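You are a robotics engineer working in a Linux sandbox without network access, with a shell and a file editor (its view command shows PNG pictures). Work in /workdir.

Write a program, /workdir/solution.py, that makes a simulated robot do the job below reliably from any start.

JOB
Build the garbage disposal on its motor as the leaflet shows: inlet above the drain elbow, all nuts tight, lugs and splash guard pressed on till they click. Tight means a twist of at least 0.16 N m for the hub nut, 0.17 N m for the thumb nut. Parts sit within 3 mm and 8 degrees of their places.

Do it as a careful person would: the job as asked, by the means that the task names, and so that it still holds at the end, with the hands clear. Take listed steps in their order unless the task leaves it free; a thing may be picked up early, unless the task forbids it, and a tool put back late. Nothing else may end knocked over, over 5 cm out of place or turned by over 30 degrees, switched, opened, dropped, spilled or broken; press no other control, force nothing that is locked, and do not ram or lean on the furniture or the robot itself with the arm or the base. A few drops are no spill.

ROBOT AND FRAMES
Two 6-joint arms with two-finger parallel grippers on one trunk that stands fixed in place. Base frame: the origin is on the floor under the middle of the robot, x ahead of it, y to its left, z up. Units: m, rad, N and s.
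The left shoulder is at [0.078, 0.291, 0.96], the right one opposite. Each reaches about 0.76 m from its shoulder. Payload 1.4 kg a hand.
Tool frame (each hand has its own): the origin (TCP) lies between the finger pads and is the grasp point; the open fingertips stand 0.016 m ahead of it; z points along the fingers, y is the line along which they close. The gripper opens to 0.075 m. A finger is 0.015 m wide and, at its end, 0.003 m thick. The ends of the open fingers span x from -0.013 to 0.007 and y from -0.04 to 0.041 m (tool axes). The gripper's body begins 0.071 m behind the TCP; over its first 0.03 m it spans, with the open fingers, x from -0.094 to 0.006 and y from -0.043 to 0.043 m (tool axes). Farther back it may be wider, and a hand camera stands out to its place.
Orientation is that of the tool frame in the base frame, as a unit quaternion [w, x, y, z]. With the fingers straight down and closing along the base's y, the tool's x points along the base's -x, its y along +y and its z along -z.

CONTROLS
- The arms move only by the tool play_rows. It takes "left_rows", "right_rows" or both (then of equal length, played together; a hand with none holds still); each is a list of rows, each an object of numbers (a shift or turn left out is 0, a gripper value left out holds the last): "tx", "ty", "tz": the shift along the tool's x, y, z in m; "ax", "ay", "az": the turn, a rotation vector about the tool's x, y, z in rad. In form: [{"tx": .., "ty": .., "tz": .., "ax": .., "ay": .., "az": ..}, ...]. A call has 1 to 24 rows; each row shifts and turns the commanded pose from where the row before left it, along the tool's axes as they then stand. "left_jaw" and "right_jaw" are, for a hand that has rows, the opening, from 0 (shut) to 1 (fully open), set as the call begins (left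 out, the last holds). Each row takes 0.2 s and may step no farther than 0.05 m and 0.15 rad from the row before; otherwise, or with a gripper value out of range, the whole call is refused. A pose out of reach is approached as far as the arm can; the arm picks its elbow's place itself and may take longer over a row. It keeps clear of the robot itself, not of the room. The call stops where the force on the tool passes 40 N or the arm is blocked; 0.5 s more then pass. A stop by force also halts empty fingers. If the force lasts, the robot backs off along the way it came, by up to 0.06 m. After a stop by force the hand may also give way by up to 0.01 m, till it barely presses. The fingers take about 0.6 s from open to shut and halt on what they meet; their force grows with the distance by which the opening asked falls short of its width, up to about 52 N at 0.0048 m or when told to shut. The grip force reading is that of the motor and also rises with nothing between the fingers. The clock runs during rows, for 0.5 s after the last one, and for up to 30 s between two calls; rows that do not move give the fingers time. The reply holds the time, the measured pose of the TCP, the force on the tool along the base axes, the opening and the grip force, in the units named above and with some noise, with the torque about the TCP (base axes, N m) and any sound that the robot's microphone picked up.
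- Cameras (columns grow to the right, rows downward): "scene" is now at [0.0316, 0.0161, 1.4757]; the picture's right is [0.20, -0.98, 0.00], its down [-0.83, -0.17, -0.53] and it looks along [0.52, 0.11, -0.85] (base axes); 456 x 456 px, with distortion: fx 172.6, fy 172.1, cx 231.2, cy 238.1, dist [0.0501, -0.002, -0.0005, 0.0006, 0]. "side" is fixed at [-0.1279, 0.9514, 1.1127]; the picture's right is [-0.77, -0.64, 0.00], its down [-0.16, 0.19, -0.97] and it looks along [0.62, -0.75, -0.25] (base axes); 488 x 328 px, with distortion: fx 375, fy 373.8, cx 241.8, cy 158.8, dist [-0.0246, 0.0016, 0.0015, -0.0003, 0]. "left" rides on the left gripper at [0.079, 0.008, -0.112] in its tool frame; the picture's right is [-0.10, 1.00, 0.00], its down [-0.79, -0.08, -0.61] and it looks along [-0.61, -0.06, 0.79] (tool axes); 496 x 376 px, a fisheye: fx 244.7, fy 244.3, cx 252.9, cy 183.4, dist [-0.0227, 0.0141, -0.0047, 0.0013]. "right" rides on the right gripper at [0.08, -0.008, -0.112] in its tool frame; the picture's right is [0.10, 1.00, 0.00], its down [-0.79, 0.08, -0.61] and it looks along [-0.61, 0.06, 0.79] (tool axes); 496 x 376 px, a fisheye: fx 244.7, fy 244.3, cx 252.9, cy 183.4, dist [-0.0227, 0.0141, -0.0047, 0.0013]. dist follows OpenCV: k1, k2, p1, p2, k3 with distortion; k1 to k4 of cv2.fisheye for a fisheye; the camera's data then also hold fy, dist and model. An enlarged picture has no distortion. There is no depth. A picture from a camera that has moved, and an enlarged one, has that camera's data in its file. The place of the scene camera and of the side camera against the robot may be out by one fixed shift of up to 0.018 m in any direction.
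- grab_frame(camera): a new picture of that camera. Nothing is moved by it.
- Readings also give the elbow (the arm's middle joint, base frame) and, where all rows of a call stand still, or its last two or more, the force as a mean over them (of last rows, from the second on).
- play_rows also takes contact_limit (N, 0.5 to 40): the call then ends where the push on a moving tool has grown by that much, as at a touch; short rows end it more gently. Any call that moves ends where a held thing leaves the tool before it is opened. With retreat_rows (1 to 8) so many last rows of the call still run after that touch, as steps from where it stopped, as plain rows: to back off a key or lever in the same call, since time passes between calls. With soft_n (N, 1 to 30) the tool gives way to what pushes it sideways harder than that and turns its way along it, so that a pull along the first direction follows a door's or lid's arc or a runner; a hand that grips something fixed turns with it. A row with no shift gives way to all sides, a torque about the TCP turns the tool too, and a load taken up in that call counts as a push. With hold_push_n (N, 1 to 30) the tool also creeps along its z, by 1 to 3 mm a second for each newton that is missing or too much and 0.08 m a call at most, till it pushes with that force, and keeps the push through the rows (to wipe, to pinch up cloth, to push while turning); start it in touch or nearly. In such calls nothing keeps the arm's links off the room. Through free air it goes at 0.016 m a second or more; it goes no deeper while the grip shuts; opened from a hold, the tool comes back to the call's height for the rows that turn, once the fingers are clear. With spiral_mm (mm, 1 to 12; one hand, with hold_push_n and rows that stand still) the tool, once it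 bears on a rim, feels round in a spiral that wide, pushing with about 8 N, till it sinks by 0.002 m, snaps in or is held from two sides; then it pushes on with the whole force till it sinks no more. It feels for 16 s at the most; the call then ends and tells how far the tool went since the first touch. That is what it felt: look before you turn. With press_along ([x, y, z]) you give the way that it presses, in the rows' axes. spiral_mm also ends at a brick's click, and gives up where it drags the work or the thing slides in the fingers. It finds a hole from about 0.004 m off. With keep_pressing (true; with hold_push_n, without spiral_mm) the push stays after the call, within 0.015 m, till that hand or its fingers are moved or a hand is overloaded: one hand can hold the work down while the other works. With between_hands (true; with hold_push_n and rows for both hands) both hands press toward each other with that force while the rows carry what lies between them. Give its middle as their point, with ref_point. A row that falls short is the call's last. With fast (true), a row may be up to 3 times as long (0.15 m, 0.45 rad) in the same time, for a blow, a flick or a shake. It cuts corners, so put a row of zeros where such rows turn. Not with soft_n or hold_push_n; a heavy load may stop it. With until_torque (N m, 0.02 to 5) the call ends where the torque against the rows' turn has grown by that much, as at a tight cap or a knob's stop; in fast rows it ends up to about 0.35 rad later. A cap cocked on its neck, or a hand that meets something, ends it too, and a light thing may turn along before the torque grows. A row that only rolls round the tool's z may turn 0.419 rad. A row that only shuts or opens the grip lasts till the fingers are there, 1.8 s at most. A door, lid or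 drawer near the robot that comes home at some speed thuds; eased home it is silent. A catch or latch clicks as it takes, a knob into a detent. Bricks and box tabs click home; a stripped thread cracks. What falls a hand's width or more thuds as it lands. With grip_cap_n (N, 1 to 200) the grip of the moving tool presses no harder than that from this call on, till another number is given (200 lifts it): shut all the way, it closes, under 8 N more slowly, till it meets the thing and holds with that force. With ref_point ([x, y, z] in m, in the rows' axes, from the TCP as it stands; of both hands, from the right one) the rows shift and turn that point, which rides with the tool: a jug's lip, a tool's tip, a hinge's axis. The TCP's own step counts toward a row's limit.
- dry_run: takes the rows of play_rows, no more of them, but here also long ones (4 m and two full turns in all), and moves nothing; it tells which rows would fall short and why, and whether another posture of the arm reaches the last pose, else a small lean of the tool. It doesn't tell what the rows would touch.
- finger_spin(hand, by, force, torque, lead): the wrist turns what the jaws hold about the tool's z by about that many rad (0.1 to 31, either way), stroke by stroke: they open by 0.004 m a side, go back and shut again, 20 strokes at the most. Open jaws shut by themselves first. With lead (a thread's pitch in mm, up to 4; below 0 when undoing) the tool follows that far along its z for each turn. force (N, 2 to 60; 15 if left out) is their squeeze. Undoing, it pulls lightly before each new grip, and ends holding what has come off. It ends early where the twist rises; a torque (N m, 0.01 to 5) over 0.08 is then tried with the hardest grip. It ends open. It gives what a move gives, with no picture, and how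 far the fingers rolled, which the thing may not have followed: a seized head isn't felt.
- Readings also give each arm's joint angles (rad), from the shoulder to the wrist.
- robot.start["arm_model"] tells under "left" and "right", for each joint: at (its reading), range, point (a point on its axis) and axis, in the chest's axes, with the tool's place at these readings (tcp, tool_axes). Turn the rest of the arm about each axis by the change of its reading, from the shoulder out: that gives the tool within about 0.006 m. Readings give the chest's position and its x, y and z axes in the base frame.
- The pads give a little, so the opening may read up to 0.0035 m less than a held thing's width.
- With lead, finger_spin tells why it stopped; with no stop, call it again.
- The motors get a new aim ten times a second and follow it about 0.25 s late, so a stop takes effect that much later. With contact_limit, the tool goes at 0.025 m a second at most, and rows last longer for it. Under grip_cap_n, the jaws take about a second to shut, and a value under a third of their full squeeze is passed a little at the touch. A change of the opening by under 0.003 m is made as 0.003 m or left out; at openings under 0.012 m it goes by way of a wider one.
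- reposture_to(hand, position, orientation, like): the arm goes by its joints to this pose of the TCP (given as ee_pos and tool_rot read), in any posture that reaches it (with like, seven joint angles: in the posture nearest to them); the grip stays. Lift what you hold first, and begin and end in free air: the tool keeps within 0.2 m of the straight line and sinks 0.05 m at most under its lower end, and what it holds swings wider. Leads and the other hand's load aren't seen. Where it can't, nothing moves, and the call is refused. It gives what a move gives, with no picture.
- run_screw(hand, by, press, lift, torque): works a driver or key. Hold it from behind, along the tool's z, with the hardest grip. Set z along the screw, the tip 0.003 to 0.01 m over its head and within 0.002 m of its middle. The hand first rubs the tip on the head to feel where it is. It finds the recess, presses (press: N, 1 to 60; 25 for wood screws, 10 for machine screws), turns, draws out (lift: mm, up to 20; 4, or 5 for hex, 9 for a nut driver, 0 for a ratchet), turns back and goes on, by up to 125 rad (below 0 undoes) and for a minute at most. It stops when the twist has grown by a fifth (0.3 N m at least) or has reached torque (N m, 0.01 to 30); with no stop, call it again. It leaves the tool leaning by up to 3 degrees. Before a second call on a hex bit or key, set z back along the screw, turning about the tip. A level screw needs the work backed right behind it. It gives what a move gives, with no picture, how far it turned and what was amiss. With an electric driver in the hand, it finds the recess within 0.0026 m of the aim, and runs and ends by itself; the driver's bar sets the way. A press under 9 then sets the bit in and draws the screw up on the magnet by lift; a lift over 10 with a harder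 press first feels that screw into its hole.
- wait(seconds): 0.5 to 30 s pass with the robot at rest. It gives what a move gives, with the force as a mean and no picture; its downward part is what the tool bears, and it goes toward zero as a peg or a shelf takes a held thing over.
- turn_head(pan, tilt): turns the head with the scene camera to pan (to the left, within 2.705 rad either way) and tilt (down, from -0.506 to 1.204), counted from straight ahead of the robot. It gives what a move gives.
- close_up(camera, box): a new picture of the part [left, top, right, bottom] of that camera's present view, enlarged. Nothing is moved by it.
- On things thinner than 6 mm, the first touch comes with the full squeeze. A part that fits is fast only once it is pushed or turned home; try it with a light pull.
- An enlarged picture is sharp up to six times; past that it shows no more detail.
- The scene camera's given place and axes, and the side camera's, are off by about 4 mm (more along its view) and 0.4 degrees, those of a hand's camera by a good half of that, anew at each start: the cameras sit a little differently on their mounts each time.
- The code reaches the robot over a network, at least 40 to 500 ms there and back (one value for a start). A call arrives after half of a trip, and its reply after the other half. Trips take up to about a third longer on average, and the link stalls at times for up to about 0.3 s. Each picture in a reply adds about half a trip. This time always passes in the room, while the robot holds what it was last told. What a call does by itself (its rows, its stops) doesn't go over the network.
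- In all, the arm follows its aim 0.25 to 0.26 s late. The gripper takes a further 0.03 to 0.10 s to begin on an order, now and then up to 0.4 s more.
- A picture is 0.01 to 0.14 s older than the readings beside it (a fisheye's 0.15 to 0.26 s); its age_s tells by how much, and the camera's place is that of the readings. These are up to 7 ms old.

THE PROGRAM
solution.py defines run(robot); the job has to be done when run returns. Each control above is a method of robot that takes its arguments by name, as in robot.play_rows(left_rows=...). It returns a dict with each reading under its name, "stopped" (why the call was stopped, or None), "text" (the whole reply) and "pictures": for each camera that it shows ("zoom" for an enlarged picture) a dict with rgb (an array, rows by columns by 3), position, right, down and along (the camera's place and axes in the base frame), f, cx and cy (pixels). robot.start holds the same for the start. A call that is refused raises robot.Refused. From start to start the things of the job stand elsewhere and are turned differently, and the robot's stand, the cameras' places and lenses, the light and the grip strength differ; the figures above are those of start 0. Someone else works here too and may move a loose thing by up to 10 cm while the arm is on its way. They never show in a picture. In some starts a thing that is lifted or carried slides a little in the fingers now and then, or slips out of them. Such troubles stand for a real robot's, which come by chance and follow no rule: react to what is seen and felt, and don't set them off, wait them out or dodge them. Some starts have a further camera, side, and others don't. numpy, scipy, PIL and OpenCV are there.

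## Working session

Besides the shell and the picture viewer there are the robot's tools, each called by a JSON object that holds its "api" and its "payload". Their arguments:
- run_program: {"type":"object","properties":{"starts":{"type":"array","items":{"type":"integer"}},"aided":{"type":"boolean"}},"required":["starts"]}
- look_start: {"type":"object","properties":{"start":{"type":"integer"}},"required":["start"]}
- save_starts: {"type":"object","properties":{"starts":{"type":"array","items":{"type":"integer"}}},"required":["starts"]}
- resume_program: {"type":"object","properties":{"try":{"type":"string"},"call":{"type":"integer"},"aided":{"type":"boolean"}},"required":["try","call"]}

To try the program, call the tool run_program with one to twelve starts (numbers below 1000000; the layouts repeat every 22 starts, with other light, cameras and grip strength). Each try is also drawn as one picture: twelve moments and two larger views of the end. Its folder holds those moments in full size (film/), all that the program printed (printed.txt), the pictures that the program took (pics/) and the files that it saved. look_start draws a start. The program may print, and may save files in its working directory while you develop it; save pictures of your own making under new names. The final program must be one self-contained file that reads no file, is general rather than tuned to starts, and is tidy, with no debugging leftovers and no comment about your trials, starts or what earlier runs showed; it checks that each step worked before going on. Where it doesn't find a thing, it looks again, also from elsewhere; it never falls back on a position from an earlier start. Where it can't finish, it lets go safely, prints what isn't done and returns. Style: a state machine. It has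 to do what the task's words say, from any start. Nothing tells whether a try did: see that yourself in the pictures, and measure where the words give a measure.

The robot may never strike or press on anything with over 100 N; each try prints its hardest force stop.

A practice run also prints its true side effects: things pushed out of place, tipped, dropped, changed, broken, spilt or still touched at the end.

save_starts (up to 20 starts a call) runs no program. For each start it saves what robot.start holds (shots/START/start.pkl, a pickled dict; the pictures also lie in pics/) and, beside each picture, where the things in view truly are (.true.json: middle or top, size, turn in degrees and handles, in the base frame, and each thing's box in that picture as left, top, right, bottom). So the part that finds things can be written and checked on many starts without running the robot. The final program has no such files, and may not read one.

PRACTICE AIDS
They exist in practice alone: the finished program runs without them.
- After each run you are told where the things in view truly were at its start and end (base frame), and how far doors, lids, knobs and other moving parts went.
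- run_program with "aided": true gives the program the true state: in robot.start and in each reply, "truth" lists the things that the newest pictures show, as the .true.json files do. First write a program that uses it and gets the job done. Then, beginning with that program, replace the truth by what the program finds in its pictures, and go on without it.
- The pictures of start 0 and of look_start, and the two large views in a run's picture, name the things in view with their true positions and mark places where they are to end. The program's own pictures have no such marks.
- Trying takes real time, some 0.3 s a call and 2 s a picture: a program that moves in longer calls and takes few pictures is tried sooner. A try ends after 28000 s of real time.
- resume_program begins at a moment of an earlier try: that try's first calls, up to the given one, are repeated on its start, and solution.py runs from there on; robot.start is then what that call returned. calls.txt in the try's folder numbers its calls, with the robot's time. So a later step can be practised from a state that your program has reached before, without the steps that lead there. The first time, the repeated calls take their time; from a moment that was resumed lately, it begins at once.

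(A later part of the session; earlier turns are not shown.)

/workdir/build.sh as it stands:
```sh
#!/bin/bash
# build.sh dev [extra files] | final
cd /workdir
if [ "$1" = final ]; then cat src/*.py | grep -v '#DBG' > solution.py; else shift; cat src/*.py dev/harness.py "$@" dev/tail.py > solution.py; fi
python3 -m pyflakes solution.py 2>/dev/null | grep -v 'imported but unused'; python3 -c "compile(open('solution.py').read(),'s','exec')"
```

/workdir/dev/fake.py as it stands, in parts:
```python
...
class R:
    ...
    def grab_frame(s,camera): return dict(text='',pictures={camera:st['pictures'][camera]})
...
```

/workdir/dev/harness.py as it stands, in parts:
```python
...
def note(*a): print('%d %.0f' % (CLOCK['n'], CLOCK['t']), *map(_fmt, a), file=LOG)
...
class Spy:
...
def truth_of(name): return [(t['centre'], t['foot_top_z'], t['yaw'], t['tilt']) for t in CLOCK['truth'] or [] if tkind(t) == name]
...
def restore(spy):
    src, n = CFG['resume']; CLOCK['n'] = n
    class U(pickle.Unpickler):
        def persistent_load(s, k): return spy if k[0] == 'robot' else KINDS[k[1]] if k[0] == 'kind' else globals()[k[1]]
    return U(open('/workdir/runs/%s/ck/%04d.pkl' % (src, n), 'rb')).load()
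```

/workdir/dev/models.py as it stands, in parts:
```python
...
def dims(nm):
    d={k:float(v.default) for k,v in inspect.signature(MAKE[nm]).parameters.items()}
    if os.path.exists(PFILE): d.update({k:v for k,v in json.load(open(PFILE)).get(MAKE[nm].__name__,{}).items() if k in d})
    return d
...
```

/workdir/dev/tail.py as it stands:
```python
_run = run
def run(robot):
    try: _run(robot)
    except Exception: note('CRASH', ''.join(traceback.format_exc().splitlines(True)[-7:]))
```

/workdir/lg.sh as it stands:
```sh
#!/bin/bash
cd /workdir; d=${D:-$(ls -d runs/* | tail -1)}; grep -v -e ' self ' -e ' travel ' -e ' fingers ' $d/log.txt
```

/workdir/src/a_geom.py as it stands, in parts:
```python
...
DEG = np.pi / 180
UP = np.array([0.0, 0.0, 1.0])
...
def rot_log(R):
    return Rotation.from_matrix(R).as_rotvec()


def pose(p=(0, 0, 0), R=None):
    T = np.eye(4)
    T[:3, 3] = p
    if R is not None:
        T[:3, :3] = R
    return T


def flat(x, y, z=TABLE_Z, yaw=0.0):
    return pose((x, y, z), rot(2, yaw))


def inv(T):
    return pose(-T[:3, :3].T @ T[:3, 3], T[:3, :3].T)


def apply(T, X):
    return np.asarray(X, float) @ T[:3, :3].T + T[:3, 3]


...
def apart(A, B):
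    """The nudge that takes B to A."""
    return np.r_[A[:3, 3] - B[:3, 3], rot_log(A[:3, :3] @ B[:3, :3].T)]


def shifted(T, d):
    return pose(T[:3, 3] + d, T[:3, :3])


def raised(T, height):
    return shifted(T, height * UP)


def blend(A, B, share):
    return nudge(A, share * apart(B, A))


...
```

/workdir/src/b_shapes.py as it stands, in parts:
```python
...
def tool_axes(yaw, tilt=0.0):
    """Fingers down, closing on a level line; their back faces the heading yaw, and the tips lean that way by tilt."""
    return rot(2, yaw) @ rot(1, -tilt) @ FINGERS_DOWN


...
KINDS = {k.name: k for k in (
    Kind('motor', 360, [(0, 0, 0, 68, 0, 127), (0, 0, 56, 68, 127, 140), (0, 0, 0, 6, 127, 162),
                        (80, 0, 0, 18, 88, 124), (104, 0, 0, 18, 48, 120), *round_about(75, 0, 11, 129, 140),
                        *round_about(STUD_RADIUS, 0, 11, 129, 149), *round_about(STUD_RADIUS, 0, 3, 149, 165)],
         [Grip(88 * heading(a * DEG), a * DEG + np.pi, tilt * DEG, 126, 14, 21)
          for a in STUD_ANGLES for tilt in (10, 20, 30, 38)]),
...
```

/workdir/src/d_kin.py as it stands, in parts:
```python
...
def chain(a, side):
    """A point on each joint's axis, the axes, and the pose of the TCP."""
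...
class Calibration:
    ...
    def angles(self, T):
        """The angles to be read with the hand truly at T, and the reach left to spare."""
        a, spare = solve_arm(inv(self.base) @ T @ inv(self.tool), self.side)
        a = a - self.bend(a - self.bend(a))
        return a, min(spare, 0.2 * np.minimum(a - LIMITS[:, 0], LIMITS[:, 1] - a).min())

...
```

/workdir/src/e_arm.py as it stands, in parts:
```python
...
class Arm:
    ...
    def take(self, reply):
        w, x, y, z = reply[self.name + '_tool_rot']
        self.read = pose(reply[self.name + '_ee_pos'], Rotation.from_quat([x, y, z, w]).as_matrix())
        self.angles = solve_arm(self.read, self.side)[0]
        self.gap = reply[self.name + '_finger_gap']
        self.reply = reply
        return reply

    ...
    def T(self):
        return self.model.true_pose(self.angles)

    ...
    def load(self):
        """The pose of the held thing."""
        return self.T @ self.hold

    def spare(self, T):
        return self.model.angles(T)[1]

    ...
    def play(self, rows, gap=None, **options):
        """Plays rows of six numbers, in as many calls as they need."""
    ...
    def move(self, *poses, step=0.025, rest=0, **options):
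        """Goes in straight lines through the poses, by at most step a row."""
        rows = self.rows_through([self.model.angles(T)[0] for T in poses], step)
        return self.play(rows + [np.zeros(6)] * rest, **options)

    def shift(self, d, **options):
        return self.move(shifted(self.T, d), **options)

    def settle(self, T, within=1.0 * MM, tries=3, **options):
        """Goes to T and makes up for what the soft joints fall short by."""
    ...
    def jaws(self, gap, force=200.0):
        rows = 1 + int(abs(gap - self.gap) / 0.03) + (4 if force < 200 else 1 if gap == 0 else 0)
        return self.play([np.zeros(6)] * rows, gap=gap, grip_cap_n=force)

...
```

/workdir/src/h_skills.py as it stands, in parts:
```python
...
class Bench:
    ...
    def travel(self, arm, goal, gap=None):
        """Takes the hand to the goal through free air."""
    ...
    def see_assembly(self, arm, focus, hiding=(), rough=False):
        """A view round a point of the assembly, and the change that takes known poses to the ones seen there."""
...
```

```bash
cd /workdir && python3 -c "
import json
d=json.load(open('shots/14/pics/000_scene.true.json'))
for t in d['things']: print(t['name'],t['centre'],t['yaw'])
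"; cat runs/016_start14/printed.txt | head; sed -n 1,8p runs/016_start14/spy.txt | cut -c1-900; cat dev/overview.py; ls view
```

```text
disposal motor [0.452, 0.276, 0.823] -88.0
shaft seal [0.239, 0.343, 0.745] -27.0
turntable [0.455, 0.076, 0.748] -97.0
grind ring [0.312, 0.535, 0.756] -94.0
chamber gasket [0.349, 0.762, 0.744] -73.0
disposal hopper [0.553, 0.527, 0.782] 163.0
mounting ring [0.507, -0.136, 0.748] 95.0
disposal stopper [0.337, 0.05, 0.755] 94.0
swivel lug [0.288, 0.332, 0.745] -147.0
swivel lug [0.3, 0.211, 0.745] 30.0
hub nut [0.238, 0.024, 0.746] -63.0
thumb nut [0.318, 0.255, 0.754] -156.0
thumb nut [0.579, 0.229, 0.754] 178.0
thumb nut [0.309, 0.136, 0.754] -74.0
splash guard [0.35, -0.105, 0.75] -84.0
15 play_rows {'left_rows': 9, 'left_jaw': 0.56} 
    t: 25.7; left_ee_pos: [0.2373, 0.3405, 0.7865]; left_tool_rot: [0.059, -0.644, 0.759, 0.075]; left_force: [0.3, 0.1, 0.4]; left_ft_torque: [-0.03, 0.03, -0.03]; left_finger_gap: 0.0419; left_finger_force: 0.1; left_joint angles: [-0.271, 0.024, 0.0, 2.653, 0.422, 1.758, 1.134]; left_elbow: [0.0849, 0.307, 1.2239]; right_ee_pos: [0.1981, -0.3967, 0.9973]; right_tool_rot: [-0.005, 0.286, 0.958, -0.008]; right_force: [0.8, -0.2, 0.3]; right_ft_torque: [0.03, 0.01, 0.0]; right_finger_gap: 0.0749; right_finger_force: 0.0; right_joint angles: [-0.588, -0.22, 0.0, 1.953, 1.414, 1.59, -0.007]; right_elbow: [0.029, -0.279, 1.2181]; left joints allow a turn about the tool's z of: [3.142, -0.349]; chest position: [-0.0001, 0.0003, 0.9599]; chest axes: [[1.0, 0.0, 0.0], [0.0, 1.0, 0.0], [0.0, 0.0, 1.0]]; head pan, tilt: [0.394, 1.08]
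16 grab_frame {'camera': 'left'} 
    taken
17 close_up {'camera': 'left', 'box': [208.69369108326956, 90.38701895791797, 291.3603577499362, 173.05368562458466]} 
    5.57 times; it has an f, cx and cy of its own
18 play_rows {'left_rows': 1, 'left_jaw': 0.56} 
    t: 27.8; left_ee_pos: [0.2381, 0.3417, 0.7686]; left_tool_rot: [0.06, -0.644, 0.759, 0.078]; left_force: [-0.3, -0.3, 3.5]; left_ft_torque: [-0.01, 0.1, 0.04]; left_finger_gap: 0.0419; left_finger_force: 0.0; left_joint angles: [-0.271, 0.108, 0.0, 2.676, 0.314, 1.763, 1.133]; left_elbow: [0.107, 0.3132, 1.222]; right_ee_pos: [0.1981, -0.3966, 0.9973]; right_tool_rot: [-0.005, 0.286, 0.958, -0.008]; right_force: [0.0, 0.0, 0.8]; right_ft_torque: [0.02, 0.01, 0.03]; right_finger_gap: 0.0749; right_finger_force: 0.1; right_joint angles: [-0.588, -0.22, 0.0, 1.953, 1.414, 1.59, -0.007]; right_elbow: [0.029, -0.279, 1.2181]; left joints allow a turn about the tool's z of: [3.316, -0.349]; chest position: [-0.0001, 0.0003, 0.9599]; chest axes: [[1.0, 0.0, 0.0], [0.0, 1.0, 0.0], [0.0, 0.0, 1.0]]; head pan, tilt: [0.394, 1.08]
import pickle, json, numpy as np, cv2, glob
allth={}
for s in range(22):
    st=pickle.load(open(f'shots/{s}/start.pkl','rb'))
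    th=json.load(open(f'shots/{s}/pics/000_scene.true.json'))['things']
    print('start',s,'cams',list(st['pictures']),st['left_ee_pos'],st['right_ee_pos'],st['head pan, tilt'],st['chest position'])
    for t in th:
        allth.setdefault(t['name'],[]).append(t['centre']+[t['yaw'],t['tilt']]+t['size'])
    if s<22:
        print('   ',' | '.join(f"{t['name'].split()[-1]} {t['centre'][0]:.2f},{t['centre'][1]:.2f},{t['yaw']:.0f}" for t in th), th[0]['foot_top_z'])
for k,v in allth.items():
    v=np.array(v); print(k,len(v),v.min(0),v.max(0))
a.png
b.png
```

```bash
cd /workdir && cat > dev/x2.py <<'E'
def boot(robot):
    spy=Spy(robot)
    return restore(spy)
def run(robot):
    b=boot(robot);arm=b.arms[0];m=b.motor
    b.travel(arm,pose((.44,.30,.95),tool_axes(.3,10*DEG)))
    # A: joint dead bands
    cmd=arm.angles.copy();L=[]
    def step(d):
        nonlocal cmd
        D=inv(chain(cmd,1)[2])@chain(cmd+d,1)[2];cmd=cmd+d
        arm.play([np.r_[D[:3,3],rot_log(D[:3,:3])]]);L.append((cmd.copy(),arm.angles.copy(),arm.reply['left_joint angles']))
    d=np.array([3,3,4,6,8,8])*1e-3
    for k,n in((1,5),(-1,9),(1,9)):
        for i in range(n): step(k*d)
    pickle.dump(L,open('A.pkl','wb'))
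    # B: drag
    g=[g for g in KINDS['motor'].grips if abs(g.tilt-20*DEG)<.01][2]
    note('grip',m.T@g.T,arm.spare(m.T@g.T))
    b.travel(arm,raised(m.T@g.T,.06),.045)
    view,ch=b.see_assembly(arm,m.at+.14*UP)
    G=ch@m.T@g.T
    arm.settle(raised(G,.04));arm.settle(G,step=.012,tries=2);note('at',apart(G,arm.T))
    arm.jaws(0);note('gap',arm.gap)
    T0=arm.T;F=lambda:(arm.reply['left_force'],arm.reply['left_ft_torque'],truth_of('motor'))
    for i in range(5):
        arm.shift(.005*UP,rest=1);b.robot.grab_frame(camera='scene');note('lift',i,apart(arm.T,T0),*F())
    for i in range(5):
        arm.shift(np.array([-.0165,.0115,0]),step=.007,rest=1);b.robot.grab_frame(camera='scene');note('pull',i,apart(arm.T,T0),*F())
    for i in range(4):
        c=apply(arm.T@inv(g.T),(0,0,0));Z=pose(c)@flat(0,0,0,12*DEG)@pose(-c)
        arm.move(blend(arm.T,Z@arm.T,.33),blend(arm.T,Z@arm.T,.67),Z@arm.T,rest=1);b.robot.grab_frame(camera='scene');note('turn',i,apart(arm.T,T0),*F())
    arm.shift(-.025*UP,step=.005);note('down',apart(arm.T,T0),*F())
    arm.jaws(.04);note('open',apart(arm.T,T0),*F());arm.shift(.06*UP);b.robot.grab_frame(camera='scene');note('end',*F())
E
./build.sh dev dev/x2.py
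```

```text
(no output)
```

{"api": "resume_program", "payload": {"try": "015_start14", "call": 14, "aided": true}}

```text
start 14: the program ran to its end; ended at 84 s after 63 calls; force stops 0; side effects: none; picture: runs/017_start14/film.png
truly, at the start (base frame, m): disposal motor middle [0.452, 0.276, 0.823], turned -88.0 degrees; shaft seal middle [0.239, 0.343, 0.745], turned -27.0 degrees; turntable middle [0.455, 0.076, 0.748], turned -97.0 degrees; grind ring middle [0.312, 0.535, 0.756], turned -94.0 degrees; chamber gasket middle [0.349, 0.762, 0.744], turned -73.0 degrees; disposal hopper middle [0.553, 0.527, 0.782], turned 163.0 degrees; mounting ring middle [0.507, -0.136, 0.748], turned 95.0 degrees; disposal stopper middle [0.337, 0.05, 0.755], turned 94.0 degrees; swivel lug middle [0.288, 0.332, 0.745], turned -147.0 degrees; swivel lug middle [0.3, 0.211, 0.745], turned 30.0 degrees; hub nut middle [0.238, 0.024, 0.746], turned -63.0 degrees; thumb nut middle [0.318, 0.255, 0.754], turned -156.0 degrees; thumb nut middle [0.579, 0.229, 0.754], turned 178.0 degrees; thumb nut middle [0.309, 0.136, 0.754], turned -74.0 degrees; splash guard middle [0.35, -0.105, 0.75], turned -84.0 degrees
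truly, at the end (base frame, m): disposal motor middle [0.429, 0.296, 0.823], turned -59.0 degrees; shaft seal middle [0.239, 0.343, 0.745], turned -27.0 degrees; turntable middle [0.455, 0.076, 0.748], turned -97.0 degrees; grind ring middle [0.312, 0.535, 0.756], turned -94.0 degrees; chamber gasket middle [0.349, 0.762, 0.744], turned -73.0 degrees; disposal hopper middle [0.553, 0.527, 0.782], turned 163.0 degrees; mounting ring middle [0.507, -0.136, 0.748], turned 95.0 degrees; disposal stopper middle [0.337, 0.05, 0.755], turned 94.0 degrees; swivel lug middle [0.288, 0.332, 0.745], turned -147.0 degrees; swivel lug middle [0.3, 0.211, 0.745], turned 30.0 degrees; hub nut middle [0.238, 0.024, 0.746], turned -63.0 degrees; thumb nut middle [0.318, 0.255, 0.754], turned -156.0 degrees; thumb nut middle [0.579, 0.229, 0.754], turned 178.0 degrees; thumb nut middle [0.309, 0.136, 0.754], turned -74.0 degrees; splash guard middle [0.35, -0.105, 0.75], turned -84.0 degrees
```

```bash
cd /workdir && ./lg.sh | cut -c1-220; python3 -c "
import pickle,numpy as np
np.set_printoptions(precision=1,suppress=True,linewidth=170)
L=pickle.load(open('runs/017_start14/A.pkl','rb'))
for c,a,j in L: print((c-L[0][0])*1e3,(a-c)*1e3)
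"
```

```text
38 47 grip (373.2 238.0 883.4 y32 l160.0) 0.16
40 49 assembly 0.72 344 [1.7 0.7 0.5 | 0.1 -0.5 0.3]
44 54 at [-0.5 -0.7 0.0 | 0.1 0.1 0.1]
45 56 gap 0.0221
47 57 lift 0 [0.0 0.2 0.2 | 0.0 -0.0 -0.0] [-0.1, -0.2, -2.5] [0.03, -0.09, 0.02] [([0.452, 0.276, 0.823], [0.74, 0.905], -88.0, 0)]
49 58 lift 1 [-0.3 0.7 0.2 | 0.1 0.1 0.1] [-2.0, 0.2, -6.3] [0.12, -0.13, 0.0] [([0.452, 0.276, 0.823], [0.74, 0.905], -88.0, 0)]
51 60 lift 2 [-0.5 0.4 0.4 | 0.1 0.4 0.2] [-3.9, 1.3, -9.9] [-0.17, -0.09, -0.1] [([0.452, 0.276, 0.823], [0.74, 0.905], -88.0, 0)]
53 61 lift 3 [-1.0 0.4 0.7 | 0.1 0.5 0.2] [-3.4, 1.5, -14.4] [-0.1, -0.07, -0.12] [([0.452, 0.276, 0.823], [0.74, 0.905], -88.0, 0)]
55 62 lift 4 [-0.5 1.0 2.6 | 0.1 0.6 0.2] [-2.8, 2.5, -17.3] [-0.03, 0.09, -0.24] [([0.453, 0.276, 0.823], [0.739, 0.908], -88.0, 1)]
57 64 pull 0 [-7.5 7.7 1.0 | 0.3 0.1 -1.8] [8.7, -1.4, -15.7] [0.11, 0.0, -0.48] [([0.448, 0.277, 0.823], [0.74, 0.905], -91.0, 0)]
59 66 pull 1 [-19.5 15.2 1.4 | 0.0 -0.6 -4.6] [12.1, -2.1, -18.1] [0.21, 0.29, -0.91] [([0.439, 0.278, 0.823], [0.74, 0.906], -95.0, 0)]
61 68 pull 2 [-40.9 26.1 2.9 | 0.1 -0.2 -4.7] [10.2, -2.6, -19.1] [0.33, 0.25, -0.81] [([0.421, 0.28, 0.823], [0.739, 0.908], -102.0, 1)]
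63 70 pull 3 [-59.9 34.5 4.8 | -0.6 0.1 -4.7] [10.6, -3.7, -18.2] [0.23, 0.36, -0.82] [([0.404, 0.284, 0.824], [0.739, 0.909], -105.0, 1)]
65 72 pull 4 [-77.0 43.5 7.6 | -1.1 -0.1 -4.8] [8.4, -3.0, -16.3] [0.27, 0.18, -0.77] [([0.387, 0.29, 0.825], [0.737, 0.914], -106.0, 2)]
67 74 turn 0 [-65.3 26.7 8.2 | -1.5 -1.0 6.5] [6.2, -0.9, -15.2] [0.2, 0.29, -0.94] [([0.395, 0.289, 0.826], [0.737, 0.915], -95.0, 3)]
69 75 turn 1 [-47.4 12.1 9.5 | -2.0 -1.7 19.0] [4.4, -1.4, -14.3] [0.06, 0.24, -0.94] [([0.406, 0.291, 0.827], [0.736, 0.918], -83.0, 4)]
71 77 turn 2 [-27.2 0.4 9.9 | -2.0 -2.4 31.3] [4.8, -0.3, -12.2] [0.13, 0.24, -0.95] [([0.416, 0.294, 0.828], [0.736, 0.92], -71.0, 4)]
73 79 turn 3 [-5.6 -5.7 10.2 | -2.0 -3.4 43.7] [5.0, 0.4, -9.5] [-0.01, 0.42, -0.91] [([0.424, 0.301, 0.828], [0.735, 0.921], -59.0, 5)]
74 81 down [2.6 -13.5 3.8 | -4.5 -5.3 43.1] [8.4, -4.5, 2.6] [0.08, 0.4, -0.75] [([0.429, 0.296, 0.823], [0.74, 0.905], -58.0, 0)]
75 82 open [-1.2 -9.7 0.9 | -4.3 -5.0 46.9] [4.6, -4.5, 0.5] [0.07, -0.05, -0.2] [([0.429, 0.296, 0.823], [0.74, 0.905], -58.0, 0)]
77 84 end [0.7, -1.9, -2.1] [-0.07, -0.02, 0.12] [([0.429, 0.296, 0.823], [0.74, 0.905], -59.0, 0)]
[0. 0. 0. 0. 0. 0.] [-2.8  5.8 -4.8 -0.   0.5  4.1]
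[3. 3. 4. 6. 8. 8.] [-3.7  3.6 -6.3 -1.5  1.4 -0.2]
[ 6.  6.  8. 12. 16. 16.] [-3.6  4.4 -9.6 -1.3  6.3  3.2]
[ 9.  9. 12. 18. 24. 24.] [-7.6  2.1 -3.  -6.8  4.8  4.8]
[12. 12. 16. 24. 32. 32.] [-5.2  4.8 -7.4 -1.   1.6  0.2]
[ 9.  9. 12. 18. 24. 24.] [-3.6  5.9 -2.6 -0.6  6.8  7.2]
[ 6.  6.  8. 12. 16. 16.] [-2.   9.2 -6.1  3.3 10.1  6. ]
[3. 3. 4. 6. 8. 8.] [-0.5 13.8 -7.8  7.5  8.8  9.3]
[0. 0. 0. 0. 0. 0.] [ -0.2  16.2 -10.6   7.4  10.6   7.5]
[-3. -3. -4. -6. -8. -8.] [ 1.  14.5 -7.3  2.9 10.9  7.1]
[ -6.  -6.  -8. -12. -16. -16.] [-3.9 11.8 -4.1 -1.6 13.9 10.3]
[ -9.  -9. -12. -18. -24. -24.] [-1.9 15.  -4.5  3.  14.1  9.3]
[-12. -12. -16. -24. -32. -32.] [ 1.  12.8 -7.9  3.4 12.2  7.6]
[-15. -15. -20. -30. -40. -40.] [-2.2 13.8 -4.9  1.1 12.2 11.9]
[-12. -12. -16. -24. -32. -32.] [-1.4  8.6 -5.7 -3.8  5.6  4.3]
[ -9.  -9. -12. -18. -24. -24.] [-5.2  5.6 -8.  -0.7  0.1 -1.1]
[ -6.  -6.  -8. -12. -16. -16.] [ -5.7   5.2 -11.7   0.4   3.   -1.8]
[-3. -3. -4. -6. -8. -8.] [ -4.    4.3 -11.   -3.3  -0.1  -0.3]
[0. 0. 0. 0. 0. 0.] [-5.3 -0.4 -2.8 -9.6  3.1  3.8]
[3. 3. 4. 6. 8. 8.] [-5.8  0.  -4.3 -6.5 -1.2  2. ]
[ 6.  6.  8. 12. 16. 16.] [-3.3  2.4 -8.5 -3.3  2.6  0.9]
[ 9.  9. 12. 18. 24. 24.] [ -6.    4.3 -13.3   2.3   0.2   1.1]
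[12. 12. 16. 24. 32. 32.] [-6.2  2.2 -9.1 -3.   0.9  1.2]
```

```bash
cd /workdir && sed -n '1,3p;60,68p' runs/017_start14/calls.txt | cut -c1-150; cat > dev/x2.py <<'E'
def run(robot):
    spy=Spy(robot);b=restore(spy);arm=b.arms[0];arm.take(robot.start)
    arm.shift(np.array([.008,-.004,-.03]),step=.005);arm.jaws(.04);arm.shift(.07*UP);b.robot.grab_frame(camera='scene');note('end',truth_of('motor'))
    arm.move(pose((.44,.30,.97),tool_axes(.3,10*DEG)))
    rng=np.random.default_rng(0);L=[]
    for mode in range(4):
        for i in range(9):
            d=rng.normal(size=3)*1e-3*(i>0);R=arm.read[:3,:3].T
            off=[np.array([0,.004,.010]),np.array([0,.008,.02]),np.array([0,.004,.010]),np.array([0,0,.004])][mode]
            if mode<2: seq=[off+d,-off]
            elif mode==2: seq=[off+d,0*off,-off/3,-off/3,-off/3]
            else:
                v=np.array([.004,.004,.003]);seq=[d+v,-1.8*v,1.4*v,-1.0*v,.6*v,-.2*v]
            T0=arm.read
            arm.play([np.r_[R@s,0,0,0] for s in seq]+[np.zeros(6)]*(i%2))
            note(mode,i,apart(arm.read,shifted(T0,d)))
E
./build.sh dev dev/x2.py
```

```text
1 0.1 s close_up
2 0.6 s grab_frame
3 1.6 s close_up
60 68.1 s play_rows
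61 68.3 s grab_frame
62 69.9 s play_rows
63 70.1 s grab_frame
64 71.8 s play_rows
65 71.9 s grab_frame
66 73.5 s play_rows
67 73.7 s grab_frame
68 75.3 s play_rows
```

{"api": "resume_program", "payload": {"try": "017_start14", "call": 64, "aided": true}}

```text
start 14: the program ran to its end; ended at 135 s after 41 calls; force stops 0; side effects: none; picture: runs/018_start14/film.png
truly, at the start (base frame, m): disposal motor middle [0.452, 0.276, 0.823], turned -88.0 degrees; shaft seal middle [0.239, 0.343, 0.745], turned -27.0 degrees; turntable middle [0.455, 0.076, 0.748], turned -97.0 degrees; grind ring middle [0.312, 0.535, 0.756], turned -94.0 degrees; chamber gasket middle [0.349, 0.762, 0.744], turned -73.0 degrees; disposal hopper middle [0.553, 0.527, 0.782], turned 163.0 degrees; mounting ring middle [0.507, -0.136, 0.748], turned 95.0 degrees; disposal stopper middle [0.337, 0.05, 0.755], turned 94.0 degrees; swivel lug middle [0.288, 0.332, 0.745], turned -147.0 degrees; swivel lug middle [0.3, 0.211, 0.745], turned 30.0 degrees; hub nut middle [0.238, 0.024, 0.746], turned -63.0 degrees; thumb nut middle [0.318, 0.255, 0.754], turned -156.0 degrees; thumb nut middle [0.579, 0.229, 0.754], turned 178.0 degrees; thumb nut middle [0.309, 0.136, 0.754], turned -74.0 degrees; splash guard middle [0.35, -0.105, 0.75], turned -84.0 degrees
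truly, at the end (base frame, m): disposal motor middle [0.385, 0.287, 0.823], turned -106.0 degrees; shaft seal middle [0.239, 0.343, 0.745], turned -27.0 degrees; turntable middle [0.455, 0.076, 0.748], turned -97.0 degrees; grind ring middle [0.312, 0.535, 0.756], turned -94.0 degrees; chamber gasket middle [0.349, 0.762, 0.744], turned -73.0 degrees; disposal hopper middle [0.553, 0.527, 0.782], turned 163.0 degrees; mounting ring middle [0.507, -0.136, 0.748], turned 95.0 degrees; disposal stopper middle [0.337, 0.05, 0.755], turned 94.0 degrees; swivel lug middle [0.288, 0.332, 0.745], turned -147.0 degrees; swivel lug middle [0.3, 0.211, 0.745], turned 30.0 degrees; hub nut middle [0.238, 0.024, 0.746], turned -63.0 degrees; thumb nut middle [0.318, 0.255, 0.754], turned -156.0 degrees; thumb nut middle [0.579, 0.229, 0.754], turned 178.0 degrees; thumb nut middle [0.309, 0.136, 0.754], turned -74.0 degrees; splash guard middle [0.35, -0.105, 0.75], turned -84.0 degrees; disposal leaflet middle [0.734, 0.005, 0.873], turned -95.0 degrees
```

```bash
cd /workdir && ./lg.sh | cut -c1-120
```

```text
18 76 end [([0.385, 0.287, 0.823], [0.74, 0.905], -106.0, 0)]
20 80 0 0 [1.6 0.9 1.3 | 0.0 -0.2 -0.1]
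21 81 0 1 [-1.1 0.1 -3.6 | -0.1 0.4 0.0]
22 82 0 2 [0.5 0.2 2.3 | -0.0 -0.5 -0.1]
23 84 0 3 [-0.5 -0.1 -2.1 | 0.0 0.5 0.0]
24 85 0 4 [0.6 1.1 0.2 | 0.0 -0.1 0.1]
25 86 0 5 [-0.5 -0.6 -1.0 | -0.1 0.2 -0.1]
26 87 0 6 [0.7 -1.5 2.4 | 0.1 -0.3 -0.0]
27 89 0 7 [-0.7 0.7 1.4 | -0.1 -0.2 -0.0]
28 90 0 8 [0.3 0.2 0.8 | 0.2 -0.2 0.0]
29 91 1 0 [0.5 0.9 -1.1 | -0.2 0.2 0.1]
30 92 1 1 [-1.2 0.0 -3.4 | 0.0 0.5 0.0]
31 93 1 2 [1.1 0.5 2.3 | -0.0 -0.5 -0.0]
32 95 1 3 [-0.4 -0.6 -1.4 | -0.1 0.3 0.0]
33 96 1 4 [0.0 0.6 3.1 | -0.0 -0.6 -0.0]
34 97 1 5 [0.1 -0.2 -0.4 | -0.0 0.2 0.1]
35 98 1 6 [0.5 -0.9 -2.3 | 0.1 0.2 -0.1]
36 100 1 7 [-0.0 0.2 1.1 | -0.1 -0.1 -0.0]
37 101 1 8 [0.1 0.5 -1.8 | 0.1 0.2 0.0]
38 102 2 0 [-0.2 -0.8 0.1 | 0.0 0.0 -0.1]
39 104 2 1 [-0.5 0.3 0.5 | 0.0 0.0 0.0]
40 106 2 2 [-0.1 -0.1 -0.0 | 0.0 0.0 0.0]
41 108 2 3 [0.2 -0.0 -0.8 | -0.0 0.1 0.0]
42 110 2 4 [0.1 -1.1 1.6 | -0.0 -0.4 -0.1]
43 112 2 5 [0.2 0.1 -1.4 | 0.0 0.4 -0.0]
44 113 2 6 [-0.2 -0.3 1.7 | 0.1 -0.3 0.1]
45 115 2 7 [0.5 0.6 -1.5 | -0.1 0.1 -0.0]
46 117 2 8 [-0.8 -0.5 -1.3 | 0.1 0.3 -0.1]
47 119 3 0 [0.1 -0.4 1.6 | 0.0 -0.4 0.2]
48 121 3 1 [0.5 -0.0 0.5 | 0.0 0.0 0.0]
49 123 3 2 [0.1 -0.2 -0.6 | 0.0 0.0 0.0]
50 125 3 3 [-0.4 -0.4 -1.0 | -0.1 0.1 -0.0]
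51 127 3 4 [-0.5 -0.3 0.1 | 0.1 0.0 -0.1]
52 129 3 5 [0.3 0.4 0.8 | -0.1 -0.1 0.1]
53 131 3 6 [0.0 0.9 -0.1 | 0.0 0.0 0.0]
54 133 3 7 [-0.2 0.1 0.6 | 0.0 0.0 0.0]
55 135 3 8 [0.3 -0.2 -1.6 | -0.0 0.1 0.0]
```

```bash
cd /workdir && sed -n '63,70p' runs/018_start14/calls.txt; grep -n "sound\|click" -r runs/*/spy.txt | head -3; ls pics | head; python3 - <<'E'
import json
print(json.load(open('dev/dims.json')))
E
```

```text
63 70.1 s grab_frame
64 71.8 s play_rows
65 73.8 s play_rows
66 75.0 s play_rows
67 76.3 s play_rows
68 76.5 s grab_frame
69 78.6 s play_rows
70 79.7 s play_rows
{'motor': {'rb': 62.677, 'z0': 2.313, 'zb': 111.832, 'R': 67.706, 'H': 139.644, 'ri': 55.662, 'zf': 126.898, 's1': 5.994, 'z1': 151.892, 's2': 4.016, 'z2': 162.132, 'sc': 1.166, 'E': 93.982, 'w': 10.408, 're': 10.976, 'za': 129.089, 'zt': 140.083, 'ro': 8.855, 'zo': 149.079, 'rs': 2.79, 'zs': 165.0, 'er': 17.802, 'ez': 106.264, 'ex': 82.107, 'eb': 21.743, 'e0': 48.223}, 'seal': {'ri': 6.638, 'ro': 14.204, 'h': 10.0, 'c': 1.005}, 'turntable': {'R': 49.901, 't': 3.903, 'c': 0.05, 'rh': 13.034, 'h': 16.0, 'ch': 1.039, 'ri': 6.397, 'pr': 33.06, 'pa': 3.029, 'ph': 13.908, 'pc': 1.028, 'hr': 41.118, 'ha': 2.348, 'hs': 20.005}, 'grind': {'ri': 51.423, 'ro': 55.334, 'h': 32.0, 'c': 1.194, 'zb': 0.052}, 'gasket': {'ri': 56.196, 'ro': 67.002, 'h': 9.0, 'c': 0.274}, 'hopper': {'R': 67.924, 't': 5.532, 'rb': 59.699, 'zb': 26.476, 'rc': 43.722, 'zc': 58.317, 'rs': 48.937, 'zs': 61.841, 'rn': 43.505, 'h': 84.0, 'ri': 39.869, 'zi': 62.345, 'E': 93.974, 're': 11.886, 'rh': 3.65, 'w': 9.911, 'te': 5.797, 'iz': 41.209, 'ir': 7.485, 'ir2': 9.747, 'ix': 74.855, 'ix2': 81.625}, 'mount': {'ri': 44.287, 'ro': 57.866, 't': 4.252, 'c': 0.069, 'a': 55.832, 'b': 62.411, 'w': 12.013, 'z0': 0.165, 'h': 16.0}, 'stopper':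 {'R': 34.812, 't': 9.139, 'c': 0.916, 'rk': 10.892, 'h': 30.0, 'ck': 1.99, 'zk': 18.496, 'rs': 5.819, 'zb': 1.82}, 'lug': {'ri': 3.423, 'ro': 6.413, 'h': 11.0, 'L': 12.841, 'w': 4.417, 'hw': 10.601, 'zw': 0.075}, 'hub': {'R': 12.894, 'h': 13.0, 'c': 0.997, 'ri': 4.298, 'zb': 0.43}, 'thumb': {'R': 12.508, 'h': 28.0, 'c': 0.956, 'ri': 3.358, 'rs': 8.477, 'z': 14.938, 'd': 0.076, 'zb': 0.259}, 'guard': {'ro': 49.982, 'h': 20.0, 'c': 1.975, 'ri': 35.912, 'ci': 2.092, 'zf': 3.108, 'rh': 10.575, 'zh': 1.579, 'cb': 2.651}}
```

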